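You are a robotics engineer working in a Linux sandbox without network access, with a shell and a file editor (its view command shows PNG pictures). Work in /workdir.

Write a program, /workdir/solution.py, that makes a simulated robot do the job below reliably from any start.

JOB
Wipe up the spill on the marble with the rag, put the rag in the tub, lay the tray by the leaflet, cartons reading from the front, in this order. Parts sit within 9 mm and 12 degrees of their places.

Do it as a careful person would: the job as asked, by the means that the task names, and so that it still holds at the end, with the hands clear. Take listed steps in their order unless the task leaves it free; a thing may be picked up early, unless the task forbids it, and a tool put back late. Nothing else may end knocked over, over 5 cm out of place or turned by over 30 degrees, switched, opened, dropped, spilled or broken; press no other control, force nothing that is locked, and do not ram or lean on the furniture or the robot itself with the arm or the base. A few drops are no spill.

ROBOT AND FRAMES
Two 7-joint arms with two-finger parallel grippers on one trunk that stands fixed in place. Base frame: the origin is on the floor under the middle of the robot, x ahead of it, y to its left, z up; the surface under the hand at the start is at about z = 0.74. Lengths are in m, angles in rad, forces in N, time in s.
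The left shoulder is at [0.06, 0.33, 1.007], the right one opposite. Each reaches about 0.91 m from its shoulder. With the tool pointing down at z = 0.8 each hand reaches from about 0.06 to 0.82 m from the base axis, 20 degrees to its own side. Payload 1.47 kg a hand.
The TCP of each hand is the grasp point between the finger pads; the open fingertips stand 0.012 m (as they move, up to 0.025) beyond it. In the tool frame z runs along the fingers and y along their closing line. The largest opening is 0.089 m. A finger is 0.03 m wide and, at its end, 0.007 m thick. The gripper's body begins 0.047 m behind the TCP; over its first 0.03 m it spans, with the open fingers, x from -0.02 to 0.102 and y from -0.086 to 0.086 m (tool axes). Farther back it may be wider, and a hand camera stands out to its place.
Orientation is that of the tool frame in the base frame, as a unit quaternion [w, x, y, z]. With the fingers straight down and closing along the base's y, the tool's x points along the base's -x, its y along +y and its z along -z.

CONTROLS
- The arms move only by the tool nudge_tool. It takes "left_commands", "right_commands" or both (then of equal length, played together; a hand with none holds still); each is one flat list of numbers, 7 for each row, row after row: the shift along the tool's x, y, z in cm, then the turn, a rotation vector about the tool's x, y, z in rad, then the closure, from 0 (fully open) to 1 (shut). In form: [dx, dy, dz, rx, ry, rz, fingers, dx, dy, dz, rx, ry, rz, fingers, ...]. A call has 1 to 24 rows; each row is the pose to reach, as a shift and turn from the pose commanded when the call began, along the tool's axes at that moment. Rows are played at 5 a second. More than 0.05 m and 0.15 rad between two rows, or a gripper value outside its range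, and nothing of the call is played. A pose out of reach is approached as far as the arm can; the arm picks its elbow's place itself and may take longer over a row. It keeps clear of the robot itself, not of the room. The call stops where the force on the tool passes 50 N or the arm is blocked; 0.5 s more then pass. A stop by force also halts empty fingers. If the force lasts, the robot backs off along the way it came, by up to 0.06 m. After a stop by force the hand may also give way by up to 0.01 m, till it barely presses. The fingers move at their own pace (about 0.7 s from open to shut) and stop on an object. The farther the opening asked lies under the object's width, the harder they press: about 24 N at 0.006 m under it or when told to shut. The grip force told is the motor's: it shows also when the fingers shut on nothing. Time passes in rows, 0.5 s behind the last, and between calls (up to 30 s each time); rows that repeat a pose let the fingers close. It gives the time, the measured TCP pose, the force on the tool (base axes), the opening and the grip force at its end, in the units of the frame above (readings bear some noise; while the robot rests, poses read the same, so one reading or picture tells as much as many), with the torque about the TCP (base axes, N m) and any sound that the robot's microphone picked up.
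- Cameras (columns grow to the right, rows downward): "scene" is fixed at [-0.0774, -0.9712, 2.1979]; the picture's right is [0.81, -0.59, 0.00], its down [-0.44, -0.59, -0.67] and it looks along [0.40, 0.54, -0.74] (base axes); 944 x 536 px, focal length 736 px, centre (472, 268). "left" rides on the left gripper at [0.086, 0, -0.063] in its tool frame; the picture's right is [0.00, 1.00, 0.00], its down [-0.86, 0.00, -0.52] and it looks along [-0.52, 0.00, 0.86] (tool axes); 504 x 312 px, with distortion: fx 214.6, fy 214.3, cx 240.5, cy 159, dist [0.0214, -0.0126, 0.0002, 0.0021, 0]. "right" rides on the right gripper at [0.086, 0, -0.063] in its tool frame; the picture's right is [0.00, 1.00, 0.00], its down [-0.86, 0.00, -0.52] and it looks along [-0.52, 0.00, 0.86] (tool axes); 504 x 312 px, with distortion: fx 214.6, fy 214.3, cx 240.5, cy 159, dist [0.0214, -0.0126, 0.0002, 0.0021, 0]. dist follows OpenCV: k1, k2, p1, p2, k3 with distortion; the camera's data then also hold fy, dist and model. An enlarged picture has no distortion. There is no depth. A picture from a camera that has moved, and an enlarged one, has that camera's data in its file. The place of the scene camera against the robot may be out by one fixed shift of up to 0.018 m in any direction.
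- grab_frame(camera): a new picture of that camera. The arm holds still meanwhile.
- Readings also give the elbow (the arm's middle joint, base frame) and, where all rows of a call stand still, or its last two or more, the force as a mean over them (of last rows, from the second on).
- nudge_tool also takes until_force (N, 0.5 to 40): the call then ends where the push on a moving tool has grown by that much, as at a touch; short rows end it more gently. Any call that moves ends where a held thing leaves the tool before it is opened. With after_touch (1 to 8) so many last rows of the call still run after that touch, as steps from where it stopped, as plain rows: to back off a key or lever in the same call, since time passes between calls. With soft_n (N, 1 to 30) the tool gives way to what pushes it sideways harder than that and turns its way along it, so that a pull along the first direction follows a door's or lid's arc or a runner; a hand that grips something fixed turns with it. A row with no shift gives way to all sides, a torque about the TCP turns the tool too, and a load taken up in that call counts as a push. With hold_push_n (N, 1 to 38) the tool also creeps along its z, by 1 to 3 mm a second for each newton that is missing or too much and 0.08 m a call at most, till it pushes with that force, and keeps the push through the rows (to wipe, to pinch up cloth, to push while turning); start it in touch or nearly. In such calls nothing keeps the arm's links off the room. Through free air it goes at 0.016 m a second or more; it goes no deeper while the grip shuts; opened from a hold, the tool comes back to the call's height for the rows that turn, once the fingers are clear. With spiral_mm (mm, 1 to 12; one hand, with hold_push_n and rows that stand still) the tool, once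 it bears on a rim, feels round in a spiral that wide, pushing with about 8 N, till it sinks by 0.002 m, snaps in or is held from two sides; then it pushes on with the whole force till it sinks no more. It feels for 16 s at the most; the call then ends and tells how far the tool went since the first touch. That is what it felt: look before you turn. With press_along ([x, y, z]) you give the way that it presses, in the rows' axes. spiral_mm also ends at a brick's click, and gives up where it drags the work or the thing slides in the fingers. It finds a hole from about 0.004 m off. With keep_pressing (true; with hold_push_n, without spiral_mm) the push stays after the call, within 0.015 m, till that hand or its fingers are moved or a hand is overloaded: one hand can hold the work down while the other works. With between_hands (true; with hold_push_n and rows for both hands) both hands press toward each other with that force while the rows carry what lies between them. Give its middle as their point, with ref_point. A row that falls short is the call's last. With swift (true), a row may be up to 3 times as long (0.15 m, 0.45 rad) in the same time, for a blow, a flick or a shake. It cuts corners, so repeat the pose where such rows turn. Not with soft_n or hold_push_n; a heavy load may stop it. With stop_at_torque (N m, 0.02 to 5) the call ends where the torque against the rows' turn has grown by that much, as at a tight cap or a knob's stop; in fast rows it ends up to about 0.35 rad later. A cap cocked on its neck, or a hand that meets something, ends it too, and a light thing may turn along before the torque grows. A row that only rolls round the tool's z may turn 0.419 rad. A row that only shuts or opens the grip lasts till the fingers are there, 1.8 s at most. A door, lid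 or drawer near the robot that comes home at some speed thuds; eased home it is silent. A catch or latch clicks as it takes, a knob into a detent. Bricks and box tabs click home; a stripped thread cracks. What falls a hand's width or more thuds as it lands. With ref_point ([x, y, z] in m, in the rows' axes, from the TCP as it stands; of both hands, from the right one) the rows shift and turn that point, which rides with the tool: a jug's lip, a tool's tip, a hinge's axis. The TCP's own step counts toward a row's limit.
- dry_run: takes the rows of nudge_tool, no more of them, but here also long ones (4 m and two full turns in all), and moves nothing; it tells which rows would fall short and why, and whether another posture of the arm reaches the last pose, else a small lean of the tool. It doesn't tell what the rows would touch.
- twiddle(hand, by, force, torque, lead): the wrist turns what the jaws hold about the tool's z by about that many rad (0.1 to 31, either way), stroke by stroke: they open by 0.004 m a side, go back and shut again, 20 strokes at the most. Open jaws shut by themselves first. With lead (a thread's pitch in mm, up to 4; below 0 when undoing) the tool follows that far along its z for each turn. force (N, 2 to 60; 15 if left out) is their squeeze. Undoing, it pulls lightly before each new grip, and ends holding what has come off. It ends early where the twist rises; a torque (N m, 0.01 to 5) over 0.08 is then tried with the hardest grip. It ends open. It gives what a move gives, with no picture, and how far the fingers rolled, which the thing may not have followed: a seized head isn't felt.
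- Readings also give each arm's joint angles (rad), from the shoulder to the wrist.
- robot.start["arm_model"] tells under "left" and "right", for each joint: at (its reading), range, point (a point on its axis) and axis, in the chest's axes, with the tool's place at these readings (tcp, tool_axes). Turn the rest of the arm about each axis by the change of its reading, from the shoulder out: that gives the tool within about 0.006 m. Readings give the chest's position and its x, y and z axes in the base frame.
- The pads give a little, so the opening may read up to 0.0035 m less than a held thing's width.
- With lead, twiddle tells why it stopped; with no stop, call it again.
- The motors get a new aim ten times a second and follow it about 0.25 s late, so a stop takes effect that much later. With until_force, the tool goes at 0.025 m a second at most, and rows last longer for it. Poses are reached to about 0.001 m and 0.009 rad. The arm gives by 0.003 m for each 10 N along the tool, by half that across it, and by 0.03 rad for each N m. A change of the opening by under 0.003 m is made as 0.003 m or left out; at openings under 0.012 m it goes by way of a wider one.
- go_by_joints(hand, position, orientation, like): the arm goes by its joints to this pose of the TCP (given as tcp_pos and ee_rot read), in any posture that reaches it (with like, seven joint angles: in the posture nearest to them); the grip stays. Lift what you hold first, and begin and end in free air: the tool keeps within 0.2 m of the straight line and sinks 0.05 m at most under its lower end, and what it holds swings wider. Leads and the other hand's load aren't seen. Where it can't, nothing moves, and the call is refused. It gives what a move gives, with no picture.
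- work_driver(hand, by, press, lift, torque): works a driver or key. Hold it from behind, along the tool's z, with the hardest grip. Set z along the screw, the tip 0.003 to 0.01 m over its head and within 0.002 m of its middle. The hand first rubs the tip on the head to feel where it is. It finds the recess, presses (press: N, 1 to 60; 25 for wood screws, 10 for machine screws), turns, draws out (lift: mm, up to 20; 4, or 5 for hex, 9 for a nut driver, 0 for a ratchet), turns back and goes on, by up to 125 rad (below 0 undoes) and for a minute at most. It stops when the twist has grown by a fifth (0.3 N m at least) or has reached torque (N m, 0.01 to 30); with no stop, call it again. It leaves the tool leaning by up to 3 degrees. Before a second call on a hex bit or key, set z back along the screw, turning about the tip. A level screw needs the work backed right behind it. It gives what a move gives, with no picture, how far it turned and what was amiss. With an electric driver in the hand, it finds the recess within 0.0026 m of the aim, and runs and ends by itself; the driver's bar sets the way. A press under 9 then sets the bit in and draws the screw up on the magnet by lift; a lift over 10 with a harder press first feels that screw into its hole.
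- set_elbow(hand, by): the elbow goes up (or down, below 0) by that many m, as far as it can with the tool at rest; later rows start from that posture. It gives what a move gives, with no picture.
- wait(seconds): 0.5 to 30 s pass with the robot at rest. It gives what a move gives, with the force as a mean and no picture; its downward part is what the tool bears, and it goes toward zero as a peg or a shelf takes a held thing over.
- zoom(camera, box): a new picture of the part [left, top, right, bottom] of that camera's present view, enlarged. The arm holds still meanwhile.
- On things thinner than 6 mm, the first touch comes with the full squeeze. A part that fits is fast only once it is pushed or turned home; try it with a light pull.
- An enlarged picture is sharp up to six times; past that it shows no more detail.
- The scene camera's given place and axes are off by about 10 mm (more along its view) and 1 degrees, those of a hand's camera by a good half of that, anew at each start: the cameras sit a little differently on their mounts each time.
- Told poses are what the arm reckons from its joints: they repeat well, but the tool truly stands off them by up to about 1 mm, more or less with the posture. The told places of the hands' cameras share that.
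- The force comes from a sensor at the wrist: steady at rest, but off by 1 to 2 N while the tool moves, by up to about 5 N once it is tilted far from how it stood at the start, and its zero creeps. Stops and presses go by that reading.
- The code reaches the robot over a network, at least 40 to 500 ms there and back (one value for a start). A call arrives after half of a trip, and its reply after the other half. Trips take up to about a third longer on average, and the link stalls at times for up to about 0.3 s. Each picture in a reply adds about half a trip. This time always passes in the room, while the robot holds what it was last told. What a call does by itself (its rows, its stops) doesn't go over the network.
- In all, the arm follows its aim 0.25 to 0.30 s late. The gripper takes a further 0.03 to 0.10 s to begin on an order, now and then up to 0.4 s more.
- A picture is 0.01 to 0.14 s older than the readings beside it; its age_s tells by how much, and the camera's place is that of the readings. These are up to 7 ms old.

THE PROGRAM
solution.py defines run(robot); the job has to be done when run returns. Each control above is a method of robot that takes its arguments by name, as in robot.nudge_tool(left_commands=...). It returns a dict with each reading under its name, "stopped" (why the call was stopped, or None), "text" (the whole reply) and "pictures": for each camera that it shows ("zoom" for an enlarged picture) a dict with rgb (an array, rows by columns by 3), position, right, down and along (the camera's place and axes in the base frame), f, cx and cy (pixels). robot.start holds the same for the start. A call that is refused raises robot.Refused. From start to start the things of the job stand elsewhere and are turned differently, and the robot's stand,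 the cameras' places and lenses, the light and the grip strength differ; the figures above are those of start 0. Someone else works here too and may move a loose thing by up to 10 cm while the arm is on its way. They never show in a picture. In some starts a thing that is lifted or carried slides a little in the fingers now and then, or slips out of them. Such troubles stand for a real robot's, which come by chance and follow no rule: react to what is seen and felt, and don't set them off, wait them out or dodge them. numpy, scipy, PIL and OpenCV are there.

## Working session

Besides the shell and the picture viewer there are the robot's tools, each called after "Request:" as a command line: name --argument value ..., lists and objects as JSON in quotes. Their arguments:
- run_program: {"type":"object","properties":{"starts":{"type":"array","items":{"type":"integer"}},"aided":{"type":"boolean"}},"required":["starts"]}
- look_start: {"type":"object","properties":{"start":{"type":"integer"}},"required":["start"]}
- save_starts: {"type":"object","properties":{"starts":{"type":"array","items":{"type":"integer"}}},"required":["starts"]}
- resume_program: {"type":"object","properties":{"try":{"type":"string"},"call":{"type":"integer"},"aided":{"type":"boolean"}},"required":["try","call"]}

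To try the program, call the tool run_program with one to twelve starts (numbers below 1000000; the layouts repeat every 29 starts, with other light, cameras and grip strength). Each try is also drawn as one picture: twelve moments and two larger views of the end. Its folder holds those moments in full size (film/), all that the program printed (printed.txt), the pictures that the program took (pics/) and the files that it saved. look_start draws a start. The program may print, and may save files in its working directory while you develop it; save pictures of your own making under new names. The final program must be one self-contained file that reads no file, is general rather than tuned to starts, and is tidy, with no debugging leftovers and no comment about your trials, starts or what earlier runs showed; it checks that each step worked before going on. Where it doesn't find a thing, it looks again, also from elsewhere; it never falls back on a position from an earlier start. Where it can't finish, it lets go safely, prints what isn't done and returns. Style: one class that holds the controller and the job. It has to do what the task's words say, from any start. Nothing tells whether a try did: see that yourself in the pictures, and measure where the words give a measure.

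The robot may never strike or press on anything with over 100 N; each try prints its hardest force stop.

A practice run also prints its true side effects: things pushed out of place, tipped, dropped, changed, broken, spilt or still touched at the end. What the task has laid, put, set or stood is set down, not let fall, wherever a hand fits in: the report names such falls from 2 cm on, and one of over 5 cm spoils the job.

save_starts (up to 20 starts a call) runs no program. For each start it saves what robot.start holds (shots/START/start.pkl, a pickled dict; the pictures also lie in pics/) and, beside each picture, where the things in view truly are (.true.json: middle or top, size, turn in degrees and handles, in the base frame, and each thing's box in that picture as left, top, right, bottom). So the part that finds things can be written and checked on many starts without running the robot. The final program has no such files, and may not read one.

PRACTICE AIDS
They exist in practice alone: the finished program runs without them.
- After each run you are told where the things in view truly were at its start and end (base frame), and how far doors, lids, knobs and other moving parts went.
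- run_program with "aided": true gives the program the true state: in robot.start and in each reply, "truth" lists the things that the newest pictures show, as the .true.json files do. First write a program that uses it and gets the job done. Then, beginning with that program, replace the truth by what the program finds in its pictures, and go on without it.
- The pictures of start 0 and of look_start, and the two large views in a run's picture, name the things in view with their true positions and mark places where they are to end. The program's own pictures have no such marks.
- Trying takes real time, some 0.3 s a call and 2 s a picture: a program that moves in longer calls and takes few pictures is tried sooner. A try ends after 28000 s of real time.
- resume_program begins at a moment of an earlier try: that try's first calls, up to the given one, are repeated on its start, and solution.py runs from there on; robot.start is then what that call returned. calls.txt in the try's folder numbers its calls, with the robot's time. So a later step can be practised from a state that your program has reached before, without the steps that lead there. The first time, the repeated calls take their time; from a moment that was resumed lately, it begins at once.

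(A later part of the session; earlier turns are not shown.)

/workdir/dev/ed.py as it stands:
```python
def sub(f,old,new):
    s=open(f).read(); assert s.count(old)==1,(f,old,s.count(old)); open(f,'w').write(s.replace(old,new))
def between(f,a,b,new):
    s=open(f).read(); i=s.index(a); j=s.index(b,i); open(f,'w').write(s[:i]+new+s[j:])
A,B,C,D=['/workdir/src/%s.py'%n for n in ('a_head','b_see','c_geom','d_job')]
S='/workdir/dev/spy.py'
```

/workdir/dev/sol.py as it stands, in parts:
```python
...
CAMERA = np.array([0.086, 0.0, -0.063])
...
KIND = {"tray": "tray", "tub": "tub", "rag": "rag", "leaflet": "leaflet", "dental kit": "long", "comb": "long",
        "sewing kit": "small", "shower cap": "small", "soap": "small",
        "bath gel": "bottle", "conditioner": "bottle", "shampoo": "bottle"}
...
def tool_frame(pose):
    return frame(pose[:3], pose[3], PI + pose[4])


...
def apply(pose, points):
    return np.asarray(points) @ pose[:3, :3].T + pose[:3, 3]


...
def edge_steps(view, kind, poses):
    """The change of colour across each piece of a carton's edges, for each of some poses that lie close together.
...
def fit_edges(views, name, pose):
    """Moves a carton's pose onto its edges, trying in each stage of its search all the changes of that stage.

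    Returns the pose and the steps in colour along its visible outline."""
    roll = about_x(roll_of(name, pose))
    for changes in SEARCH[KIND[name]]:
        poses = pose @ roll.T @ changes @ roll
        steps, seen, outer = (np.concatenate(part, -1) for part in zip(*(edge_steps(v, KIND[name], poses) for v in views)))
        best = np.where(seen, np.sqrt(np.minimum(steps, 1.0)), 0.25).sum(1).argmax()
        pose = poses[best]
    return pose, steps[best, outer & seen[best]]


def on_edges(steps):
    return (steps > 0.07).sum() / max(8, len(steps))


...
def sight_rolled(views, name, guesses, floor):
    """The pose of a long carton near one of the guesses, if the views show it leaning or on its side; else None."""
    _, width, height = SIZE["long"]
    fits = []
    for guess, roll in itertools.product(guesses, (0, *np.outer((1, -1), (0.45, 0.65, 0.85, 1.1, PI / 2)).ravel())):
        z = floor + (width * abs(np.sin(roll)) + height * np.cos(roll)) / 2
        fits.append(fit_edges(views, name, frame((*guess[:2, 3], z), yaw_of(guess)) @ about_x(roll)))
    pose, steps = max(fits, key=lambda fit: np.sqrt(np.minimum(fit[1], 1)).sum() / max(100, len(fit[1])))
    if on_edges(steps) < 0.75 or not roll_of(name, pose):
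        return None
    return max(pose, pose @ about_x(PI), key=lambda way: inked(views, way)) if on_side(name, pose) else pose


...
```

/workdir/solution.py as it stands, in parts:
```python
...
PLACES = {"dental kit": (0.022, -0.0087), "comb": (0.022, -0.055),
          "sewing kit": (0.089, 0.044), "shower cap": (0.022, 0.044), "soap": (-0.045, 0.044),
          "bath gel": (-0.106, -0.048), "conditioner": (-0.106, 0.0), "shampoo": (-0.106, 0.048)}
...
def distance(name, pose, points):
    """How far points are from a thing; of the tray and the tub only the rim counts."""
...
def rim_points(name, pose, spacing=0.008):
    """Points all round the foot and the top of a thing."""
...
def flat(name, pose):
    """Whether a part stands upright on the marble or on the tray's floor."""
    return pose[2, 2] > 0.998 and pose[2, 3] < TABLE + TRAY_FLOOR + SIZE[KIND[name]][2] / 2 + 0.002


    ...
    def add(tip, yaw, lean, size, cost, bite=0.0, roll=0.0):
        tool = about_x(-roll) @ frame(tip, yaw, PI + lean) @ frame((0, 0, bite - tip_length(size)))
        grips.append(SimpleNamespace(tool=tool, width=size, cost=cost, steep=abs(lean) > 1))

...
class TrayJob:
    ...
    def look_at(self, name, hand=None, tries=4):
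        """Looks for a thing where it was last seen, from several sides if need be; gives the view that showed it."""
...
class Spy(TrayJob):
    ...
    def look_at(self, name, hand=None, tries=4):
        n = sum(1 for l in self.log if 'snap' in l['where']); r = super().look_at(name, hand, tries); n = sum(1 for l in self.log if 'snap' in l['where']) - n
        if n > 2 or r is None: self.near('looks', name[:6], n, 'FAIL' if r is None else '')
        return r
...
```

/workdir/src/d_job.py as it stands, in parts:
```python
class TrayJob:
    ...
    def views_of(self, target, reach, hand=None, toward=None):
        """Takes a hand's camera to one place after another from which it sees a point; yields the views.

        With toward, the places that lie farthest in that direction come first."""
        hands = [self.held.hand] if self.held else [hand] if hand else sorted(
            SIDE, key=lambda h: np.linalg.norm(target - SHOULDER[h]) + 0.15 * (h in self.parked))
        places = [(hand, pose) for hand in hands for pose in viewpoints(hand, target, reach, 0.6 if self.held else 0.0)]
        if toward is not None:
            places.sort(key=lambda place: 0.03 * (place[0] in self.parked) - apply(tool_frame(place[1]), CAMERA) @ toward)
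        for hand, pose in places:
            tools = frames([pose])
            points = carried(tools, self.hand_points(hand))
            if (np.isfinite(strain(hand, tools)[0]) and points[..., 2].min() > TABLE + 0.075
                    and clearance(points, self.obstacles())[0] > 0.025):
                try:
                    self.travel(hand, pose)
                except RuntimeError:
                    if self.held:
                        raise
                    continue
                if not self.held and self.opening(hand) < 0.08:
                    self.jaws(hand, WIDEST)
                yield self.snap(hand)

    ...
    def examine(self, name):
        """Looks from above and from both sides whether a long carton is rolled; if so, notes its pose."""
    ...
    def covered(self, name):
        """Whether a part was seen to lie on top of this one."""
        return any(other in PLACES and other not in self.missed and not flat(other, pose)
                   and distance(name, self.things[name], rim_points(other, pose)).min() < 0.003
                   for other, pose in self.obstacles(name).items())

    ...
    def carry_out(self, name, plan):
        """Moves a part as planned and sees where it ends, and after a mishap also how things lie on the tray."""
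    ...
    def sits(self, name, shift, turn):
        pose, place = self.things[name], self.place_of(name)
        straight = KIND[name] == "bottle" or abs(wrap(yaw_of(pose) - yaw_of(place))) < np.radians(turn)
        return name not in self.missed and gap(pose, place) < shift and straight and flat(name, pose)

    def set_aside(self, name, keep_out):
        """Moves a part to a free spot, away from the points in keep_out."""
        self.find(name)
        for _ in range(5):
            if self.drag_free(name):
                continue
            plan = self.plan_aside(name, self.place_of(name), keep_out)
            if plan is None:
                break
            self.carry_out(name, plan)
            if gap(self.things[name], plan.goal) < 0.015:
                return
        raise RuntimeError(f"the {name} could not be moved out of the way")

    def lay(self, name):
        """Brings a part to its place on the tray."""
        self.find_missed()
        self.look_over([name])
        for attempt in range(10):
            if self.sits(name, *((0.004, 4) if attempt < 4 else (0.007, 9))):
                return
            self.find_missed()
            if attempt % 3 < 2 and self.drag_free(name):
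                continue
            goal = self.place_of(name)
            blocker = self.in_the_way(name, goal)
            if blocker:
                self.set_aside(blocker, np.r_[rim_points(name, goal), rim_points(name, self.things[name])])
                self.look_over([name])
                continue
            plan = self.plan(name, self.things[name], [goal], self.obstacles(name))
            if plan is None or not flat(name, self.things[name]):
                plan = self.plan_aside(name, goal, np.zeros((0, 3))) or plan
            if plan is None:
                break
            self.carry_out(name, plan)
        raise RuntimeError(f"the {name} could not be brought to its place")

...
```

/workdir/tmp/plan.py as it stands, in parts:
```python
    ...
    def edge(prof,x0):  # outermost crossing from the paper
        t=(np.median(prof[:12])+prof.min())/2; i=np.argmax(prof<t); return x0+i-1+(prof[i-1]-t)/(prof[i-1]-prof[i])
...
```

```bash
cd /workdir && python - <<'E'
import sys; sys.path.insert(0,'dev')
from ed import *
sub(B,'np.sqrt(np.minimum(fit[1], 1)).sum() / max(100, len(fit[1])))','np.sqrt(np.minimum(fit[1], 0.16)).sum() / max(100, len(fit[1])))')
sub(B,'''        steps, seen, outer = (np.concatenate(part, -1) for part in zip(*(edge_steps(v, KIND[name], poses) for v in views)))
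''','''        found = [edge_steps(view, KIND[name], poses) for view in views]
        steps, seen, outer = (np.concatenate(part, -1) for part in zip(*found))
''')
sub(B,'''def on_edges(steps):
''','''def on_edges(steps):
    """The part of an outline, given by the steps in colour along it, that lies on an edge."""
''')
sub(D,'''            places.sort(key=lambda place: 0.03 * (place[0] in self.parked) - apply(tool_frame(place[1]), CAMERA) @ toward)
''','''            places.sort(key=lambda p: 0.03 * (p[0] in self.parked) - apply(tool_frame(p[1]), CAMERA) @ toward)
''')
sub(D,'''        for attempt in range(10):
            if self.sits(name, *((0.004, 4) if attempt < 4 else (0.007, 9))):
                return
''','''        for attempt in range(14):
            if self.sits(name, *((0.004, 4) if attempt < 4 else (0.007, 9))):
                return
''')
sub(D,'''            self.carry_out(name, plan)
        raise RuntimeError(f"the {name} could not be brought to its place")
''','''            self.carry_out(name, plan)
        if not self.sits(name, 0.007, 9):
            raise RuntimeError(f"the {name} could not be brought to its place")
''')
E
awk 'length>120{print FILENAME": "FNR}' src/*.py; ./mk.sh drop 1200 5
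```

```text
  259 src/a_head.py   371 src/b_see.py   259 src/c_geom.py   955 src/d_job.py  1844 total 
```

Request:
run_program --starts '[6,10,15,18,21,26]' --aided true

```text
start 6: the program ran to its end; ended at 715 s after 415 calls; force stops 0; side effects: none; picture: runs/042_start6/film.png
truly, at the start (base frame, m): rag middle [0.558, -0.302, 0.751], its own corners [[0.521, -0.237, 0.743], [0.513, -0.254, 0.745], [0.494, -0.254, 0.743], [0.511, -0.241, 0.758]], 30% lying open; tub top [0.728, -0.35, 0.744], turned -90.0 degrees; guest tray middle [0.596, 0.092, 0.748], turned -78.0 degrees; dental kit carton middle [0.405, 0.333, 0.749], turned 63.0 degrees; comb carton middle [0.532, 0.373, 0.749], turned -69.0 degrees; soap carton middle [0.707, 0.513, 0.749], turned 60.0 degrees; shower cap carton middle [0.714, 0.325, 0.749], turned -65.0 degrees; sewing kit carton middle [0.68, 0.414, 0.749], turned -108.0 degrees; shampoo bottle middle [0.615, -0.115, 0.769], turned -142.0 degrees; conditioner bottle middle [0.744, -0.016, 0.769], turned -106.0 degrees; bath gel bottle middle [0.592, -0.198, 0.769], turned 136.0 degrees; tub middle [0.728, -0.35, 0.76], turned -90.0 degrees
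truly, at the end (base frame, m): rag middle [0.558, -0.302, 0.751], its own corners [[0.521, -0.237, 0.743], [0.513, -0.254, 0.745], [0.494, -0.254, 0.743], [0.511, -0.241, 0.758]], 30% lying open; tub top [0.728, -0.35, 0.744], turned -90.0 degrees; guest tray middle [0.596, 0.092, 0.748], turned -78.0 degrees; dental kit carton middle [0.592, 0.068, 0.752], turned -78.0 degrees; comb carton middle [0.546, 0.059, 0.752], turned -78.0 degrees; soap carton middle [0.63, 0.145, 0.752], turned -78.0 degrees; shower cap carton middle [0.643, 0.08, 0.752], turned -78.0 degrees; sewing kit carton middle [0.658, 0.014, 0.752], turned -78.0 degrees; shampoo bottle middle [0.62, 0.205, 0.772], turned -13.0 degrees; conditioner bottle middle [0.575, 0.198, 0.772], turned -109.0 degrees; bath gel bottle middle [0.527, 0.185, 0.772], turned -163.0 degrees
done: finding the things
done: wiping up the spill
done: putting the rag in the tub
the dental kit is in its place
the comb is in its place
DROPPED sewing kit
the sewing kit is in its place
DROPPED shower cap
the shower cap is in its place
the soap is in its place
the bath gel is in its place
DROPPED conditioner
the conditioner is in its place
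DROPPED shampoo
the shampoo is in its place
done: laying the tray
TRUE -78.0 dental 1,-0 0 t0 | comb -0,-1 0 t0 | sewing 0,0 0 t0 | shower -0,-1 0 t0 | soap 0,0 0 t0 | bath g 1,-0  t0 | condit -2,1  t0 | shampo 0,-1  t0
NEAR ['181:looks shower 4 FAIL', '230:notthere shower'] cal [np.float64(0.35), np.float64(0.2)] calls 415 pics 159 sim 714.6 real 713

start 10: the program ran to its end; ended at 785 s after 540 calls; force stops 0; side effects: none; picture: runs/042_start10/film.png
truly, at the start (base frame, m): rag middle [0.558, -0.302, 0.751], its own corners [[0.521, -0.237, 0.743], [0.513, -0.254, 0.745], [0.494, -0.254, 0.743], [0.511, -0.241, 0.758]], 30% lying open; tub top [0.728, -0.35, 0.744], turned -90.0 degrees; guest tray middle [0.636, 0.084, 0.748], turned -94.0 degrees; dental kit carton middle [0.508, 0.436, 0.749], turned -87.0 degrees; comb carton middle [0.582, 0.44, 0.749], turned -103.0 degrees; soap carton middle [0.782, 0.463, 0.749], turned -37.0 degrees; shower cap carton middle [0.674, 0.328, 0.749], turned -71.0 degrees; sewing kit carton middle [0.755, 0.379, 0.749], turned -101.0 degrees; shampoo bottle middle [0.781, 0.086, 0.769], turned 101.0 degrees; conditioner bottle middle [0.753, 0.266, 0.769], turned -77.0 degrees; bath gel bottle middle [0.729, -0.167, 0.769], turned -38.0 degrees
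truly, at the end (base frame, m): rag middle [0.558, -0.302, 0.751], its own corners [[0.521, -0.237, 0.743], [0.513, -0.254, 0.745], [0.494, -0.254, 0.743], [0.511, -0.241, 0.758]], 30% lying open; tub top [0.728, -0.35, 0.744], turned -90.0 degrees; guest tray middle [0.636, 0.084, 0.748], turned -94.0 degrees; dental kit carton middle [0.626, 0.062, 0.752], turned -94.0 degrees; comb carton middle [0.578, 0.064, 0.752], turned -94.0 degrees; soap carton middle [0.681, 0.126, 0.752], turned -94.0 degrees; shower cap carton middle [0.678, 0.059, 0.752], turned -94.0 degrees; sewing kit carton middle [0.674, -0.008, 0.752], turned -93.0 degrees; shampoo bottle middle [0.69, 0.186, 0.772], turned 111.0 degrees; conditioner bottle middle [0.643, 0.19, 0.772], turned 21.0 degrees; bath gel bottle middle [0.594, 0.193, 0.772], turned -123.0 degrees
done: finding the things
done: wiping up the spill
done: putting the rag in the tub
the dental kit is in its place
the comb is in its place
the sewing kit is in its place
DROPPED shower cap
the shower cap is in its place
the soap is in its place
DROPPED bath gel
the bath gel is in its place
DROPPED conditioner
the conditioner is in its place
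DROPPED shampoo
DRAG shampoo True
DRAG shampoo True
the shampoo is in its place
the shower cap is in its place
the bath gel is in its place
done: laying the tray
TRUE -94.0 dental 1,0 0 t0 | comb 2,-1 0 t0 | sewing 0,0 1 t0 | shower 0,-0 0 t0 | soap -0,-2 0 t0 | bath g 0,-2  t0 | condit -0,-0  t0 | shampo 0,-1  t0
NEAR ['214:notthere bath g'] cal [np.float64(0.28), np.float64(0.2)] calls 540 pics 204 sim 784.7 real 866

start 15: the program ran to its end; ended at 658 s after 436 calls; force stops 0; side effects: none; picture: runs/042_start15/film.png
truly, at the start (base frame, m): rag middle [0.558, -0.302, 0.751], its own corners [[0.521, -0.237, 0.743], [0.513, -0.254, 0.745], [0.494, -0.254, 0.743], [0.511, -0.241, 0.758]], 30% lying open; tub top [0.728, -0.35, 0.744], turned -90.0 degrees; guest tray middle [0.593, 0.138, 0.748], turned 158.0 degrees; dental kit carton middle [0.473, 0.418, 0.749], turned -118.0 degrees; comb carton middle [0.566, 0.426, 0.749], turned -94.0 degrees; soap carton middle [0.767, 0.427, 0.749], turned -109.0 degrees; shower cap carton middle [0.675, 0.358, 0.749], turned -92.0 degrees; sewing kit carton middle [0.76, 0.332, 0.749], turned -126.0 degrees; shampoo bottle middle [0.605, -0.112, 0.769], turned -38.0 degrees; conditioner bottle middle [0.734, -0.059, 0.769], turned -63.0 degrees; bath gel bottle middle [0.71, -0.142, 0.769], turned -133.0 degrees; tub middle [0.728, -0.35, 0.76], turned -90.0 degrees
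truly, at the end (base frame, m): rag middle [0.558, -0.302, 0.751], its own corners [[0.521, -0.237, 0.743], [0.513, -0.254, 0.745], [0.494, -0.254, 0.743], [0.511, -0.241, 0.758]], 30% lying open; tub top [0.728, -0.35, 0.744], turned -90.0 degrees; guest tray middle [0.595, 0.139, 0.748], turned 90.0 degrees; dental kit carton middle [0.587, 0.117, 0.752], turned -89.0 degrees; comb carton middle [0.544, 0.116, 0.752], turned -92.0 degrees; soap carton middle [0.638, 0.185, 0.752], turned -89.0 degrees; shower cap carton middle [0.64, 0.117, 0.752], turned -89.0 degrees; sewing kit carton middle [0.639, 0.048, 0.752], turned -89.0 degrees; shampoo bottle middle [0.641, 0.245, 0.772], turned 14.0 degrees; conditioner bottle middle [0.594, 0.245, 0.772], turned -133.0 degrees; bath gel bottle middle [0.547, 0.245, 0.772], turned 65.0 degrees
done: finding the things
done: wiping up the spill
done: putting the rag in the tub
DROPPED dental kit
the dental kit slipped out of the hand
EX -90/90 TIP the dental kit is in its place
the comb is in its place
DROPPED sewing kit
the sewing kit is in its place
the shower cap is in its place
the soap is in its place
DROPPED bath gel
the bath gel is in its place
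the conditioner is in its place
the shampoo is in its place
done: laying the tray
TRUE 90.0 dental 0,1 1 t0 | comb 1,4 -2 t0 | sewing 2,0 1 t0 | shower 0,1 1 t0 | soap -1,-1 1 t0 | bath g 0,0  t0 | condit 0,-1  t0 | shampo 0,-2  t0
NEAR ['107:looks dental 4 FAIL', '222:notthere sewing'] cal [np.float64(0.32), np.float64(0.28)] calls 436 pics 157 sim 657.5 real 658

start 18: the program ran to its end; ended at 812 s after 421 calls; force stops 0; side effects: none; picture: runs/042_start18/film.png
truly, at the start (base frame, m): rag middle [0.558, -0.302, 0.751], its own corners [[0.521, -0.237, 0.743], [0.513, -0.254, 0.745], [0.494, -0.254, 0.743], [0.511, -0.241, 0.758]], 30% lying open; tub top [0.728, -0.35, 0.744], turned -90.0 degrees; guest tray middle [0.635, 0.106, 0.748], turned 62.0 degrees; dental kit carton middle [0.414, 0.332, 0.749], turned -115.0 degrees; comb carton middle [0.557, 0.388, 0.749], turned -72.0 degrees; soap carton middle [0.694, 0.503, 0.749], turned -64.0 degrees; shower cap carton middle [0.712, 0.326, 0.749], turned -75.0 degrees; sewing kit carton middle [0.774, 0.414, 0.749], turned -84.0 degrees; shampoo bottle middle [0.66, -0.2, 0.769], turned 130.0 degrees; conditioner bottle middle [0.756, -0.172, 0.769], turned 113.0 degrees; bath gel bottle middle [0.706, -0.116, 0.769], turned -149.0 degrees
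truly, at the end (base frame, m): rag middle [0.558, -0.302, 0.751], its own corners [[0.521, -0.237, 0.743], [0.513, -0.254, 0.745], [0.494, -0.254, 0.743], [0.511, -0.241, 0.758]], 30% lying open; tub top [0.728, -0.35, 0.744], turned -90.0 degrees; guest tray middle [0.635, 0.099, 0.748], turned 85.0 degrees; dental kit carton middle [0.625, 0.077, 0.752], turned -95.0 degrees; comb carton middle [0.579, 0.081, 0.752], turned -95.0 degrees; soap carton middle [0.681, 0.141, 0.752], turned -95.0 degrees; shower cap carton middle [0.677, 0.073, 0.752], turned -94.0 degrees; sewing kit carton middle [0.672, 0.007, 0.752], turned -94.0 degrees; shampoo bottle middle [0.691, 0.201, 0.772], turned -169.0 degrees; conditioner bottle middle [0.643, 0.205, 0.772], turned -163.0 degrees; bath gel bottle middle [0.596, 0.209, 0.772], turned -102.0 degrees
done: finding the things
done: wiping up the spill
done: putting the rag in the tub
DROPPED dental kit
DRAG dental kit True
the dental kit is in its place
the comb is in its place
the sewing kit is in its place
the shower cap is in its place
DROPPED soap
the soap is in its place
the bath gel is in its place
the conditioner is in its place
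DROPPED shampoo
the shampoo is in its place
done: laying the tray
TRUE 85.0 dental 1,1 0 t0 | comb 1,1 0 t0 | sewing -1,1 1 t0 | shower 0,0 1 t0 | soap -1,-2 0 t0 | bath g -0,-0  t0 | condit -0,-1  t0 | shampo -0,-1  t0
NEAR ['68:notthere dental', '268:notthere soap'] cal [np.float64(0.17), np.float64(0.15)] calls 421 pics 153 sim 811.9 real 736

start 21: the program ran to its end; ended at 619 s after 401 calls; force stops 0; side effects: none; picture: runs/042_start21/film.png
truly, at the start (base frame, m): rag middle [0.558, -0.302, 0.751], its own corners [[0.521, -0.237, 0.743], [0.513, -0.254, 0.745], [0.494, -0.254, 0.743], [0.511, -0.241, 0.758]], 30% lying open; tub top [0.728, -0.35, 0.744], turned -90.0 degrees; guest tray middle [0.64, 0.095, 0.748], turned -82.0 degrees; dental kit carton middle [0.443, 0.409, 0.749], turned -55.0 degrees; comb carton middle [0.595, 0.372, 0.749], turned -79.0 degrees; soap carton middle [0.785, 0.362, 0.749], turned -54.0 degrees; shower cap carton middle [0.684, 0.311, 0.749], turned -80.0 degrees; sewing kit carton middle [0.69, 0.412, 0.749], turned -71.0 degrees; shampoo bottle middle [0.697, -0.155, 0.769], turned 107.0 degrees; conditioner bottle middle [0.632, -0.105, 0.769], turned -35.0 degrees; bath gel bottle middle [0.783, 0.195, 0.769], turned 50.0 degrees; leaflet middle [0.941, 0.05, 0.873], turned -89.0 degrees; tub middle [0.728, -0.35, 0.76], turned -90.0 degrees
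truly, at the end (base frame, m): rag middle [0.558, -0.302, 0.751], its own corners [[0.521, -0.237, 0.743], [0.513, -0.254, 0.745], [0.494, -0.254, 0.743], [0.511, -0.241, 0.758]], 30% lying open; tub top [0.728, -0.35, 0.744], turned -90.0 degrees; guest tray middle [0.64, 0.095, 0.748], turned -82.0 degrees; dental kit carton middle [0.635, 0.072, 0.752], turned -82.0 degrees; comb carton middle [0.589, 0.066, 0.752], turned -83.0 degrees; soap carton middle [0.677, 0.144, 0.752], turned -82.0 degrees; shower cap carton middle [0.686, 0.079, 0.752], turned -82.0 degrees; sewing kit carton middle [0.696, 0.012, 0.752], turned -83.0 degrees; shampoo bottle middle [0.674, 0.206, 0.772], turned -110.0 degrees; conditioner bottle middle [0.626, 0.2, 0.772], turned 123.0 degrees; bath gel bottle middle [0.579, 0.193, 0.772], turned -12.0 degrees
done: finding the things
done: wiping up the spill
done: putting the rag in the tub
the dental kit is in its place
the comb is in its place
DROPPED sewing kit
the sewing kit is in its place
the shower cap is in its place
the soap is in its place
the bath gel is in its place
DROPPED conditioner
the conditioner is in its place
DROPPED shampoo
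DRAG shampoo False
the shampoo is in its place
the conditioner slipped out of the hand
the conditioner is in its place
done: laying the tray
TRUE -82.0 dental 0,1 0 t0 | comb -0,0 -1 t0 | sewing 1,-0 -1 t0 | shower 0,-1 0 t0 | soap 2,-1 0 t0 | bath g 0,1  t0 | condit 0,1  t0 | shampo 1,1  t0
NEAR ['108:notthere sewing'] cal [np.float64(0.2), np.float64(0.2)] calls 401 pics 154 sim 619.2 real 609

start 26: the program ran to its end; ended at 727 s after 485 calls; force stops 0; side effects: none; picture: runs/042_start26/film.png
truly, at the start (base frame, m): rag middle [0.558, -0.402, 0.751], its own corners [[0.521, -0.338, 0.743], [0.513, -0.354, 0.745], [0.494, -0.355, 0.743], [0.511, -0.342, 0.758]], 30% lying open; tub top [0.728, -0.45, 0.744], turned -90.0 degrees; guest tray middle [0.603, 0.022, 0.748], turned -85.0 degrees; dental kit carton middle [0.451, 0.301, 0.749], turned -106.0 degrees; comb carton middle [0.533, 0.301, 0.749], turned -91.0 degrees; soap carton middle [0.671, 0.389, 0.749], turned -9.0 degrees; shower cap carton middle [0.762, 0.219, 0.749], turned -56.0 degrees; sewing kit carton middle [0.639, 0.294, 0.749], turned -92.0 degrees; shampoo bottle middle [0.639, -0.227, 0.769], turned -49.0 degrees; conditioner bottle middle [0.745, -0.231, 0.769], turned -133.0 degrees; bath gel bottle middle [0.804, -0.105, 0.769], turned -149.0 degrees; tub middle [0.728, -0.45, 0.76], turned -90.0 degrees
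truly, at the end (base frame, m): rag middle [0.558, -0.402, 0.751], its own corners [[0.521, -0.338, 0.743], [0.513, -0.354, 0.745], [0.494, -0.355, 0.743], [0.511, -0.342, 0.758]], 30% lying open; tub top [0.728, -0.45, 0.744], turned -90.0 degrees; guest tray middle [0.603, 0.022, 0.748], turned -85.0 degrees; dental kit carton middle [0.596, -0.002, 0.752], turned -84.0 degrees; comb carton middle [0.55, -0.006, 0.752], turned -84.0 degrees; soap carton middle [0.642, 0.07, 0.752], turned -85.0 degrees; shower cap carton middle [0.649, -0.001, 0.752], turned -84.0 degrees; sewing kit carton middle [0.655, -0.064, 0.752], turned -85.0 degrees; shampoo bottle middle [0.642, 0.132, 0.772], turned -21.0 degrees; conditioner bottle middle [0.594, 0.128, 0.772], turned -10.0 degrees; bath gel bottle middle [0.548, 0.124, 0.772], turned -169.0 degrees
done: finding the things
done: wiping up the spill
done: putting the rag in the tub
DROPPED dental kit
the dental kit is in its place
DROPPED comb
the comb is in its place
the sewing kit is in its place
the shower cap is in its place
DROPPED soap
the soap is in its place
DROPPED bath gel
the bath gel is in its place
DROPPED conditioner
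the conditioner is in its place
DROPPED shampoo
the shampoo is in its place
done: laying the tray
TRUE -85.0 dental 1,-0 1 t0 | comb 1,-0 1 t0 | sewing 1,0 0 t0 | shower 5,-0 1 t0 | soap 1,-1 0 t0 | bath g -0,2  t0 | condit -0,0  t0 | shampo -0,0  t0
NEAR ['350:notthere condit', '434:looks shower 4 FAIL'] cal [np.float64(0.18), np.float64(0.21)] calls 485 pics 170 sim 726.8 real 773
```

```bash
cd /workdir && python - <<'E'
import sys; sys.path.insert(0,'dev')
from ed import *
between(D,'        if pose is not None:\n            self.things[name] = pose\n        return pose is not None','        self.missed.add(name)\n        for y, x',
'''        if pose is not None:
            self.things[name] = pose
            self.missed.discard(name)
        return pose is not None

    def covered(self, name):
        """Whether a part, not missed from its spot, has another one lying on top of it."""
        parts = {part: pose for part, pose in self.things.items() if part in PLACES and part not in self.missed}
        return name in parts and any(distance(name, parts[name], rim_points(other, pose)).min() < 0.003
                                     for other, pose in parts.items() if other != name and not flat(other, pose))

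    def find(self, name, hand=None):
        """Measures a thing anew, searching the whole table if it has to; gives the view that showed it, if one did."""
        if name in self.things:
            view = self.look_at(name, hand)
            if view or self.covered(name) or KIND[name] == "long" and self.examine(name):
                return view
''')
E
./mk.sh final; awk 'length>120{print FILENAME": "FNR}' solution.py; python -m pyflakes solution.py 2>&1 | head; grep -n "open(\|pickle\|truth\|start [0-9]\|trial" solution.py; cp solution.py dev/cand_043.py; md5sum solution.py
```

```text
  259 src/a_head.py   371 src/b_see.py   259 src/c_geom.py   955 src/d_job.py  1844 total 
python3.13: No module named pyflakes
5536a52c9be3e125521793409ee340e8  solution.py
```

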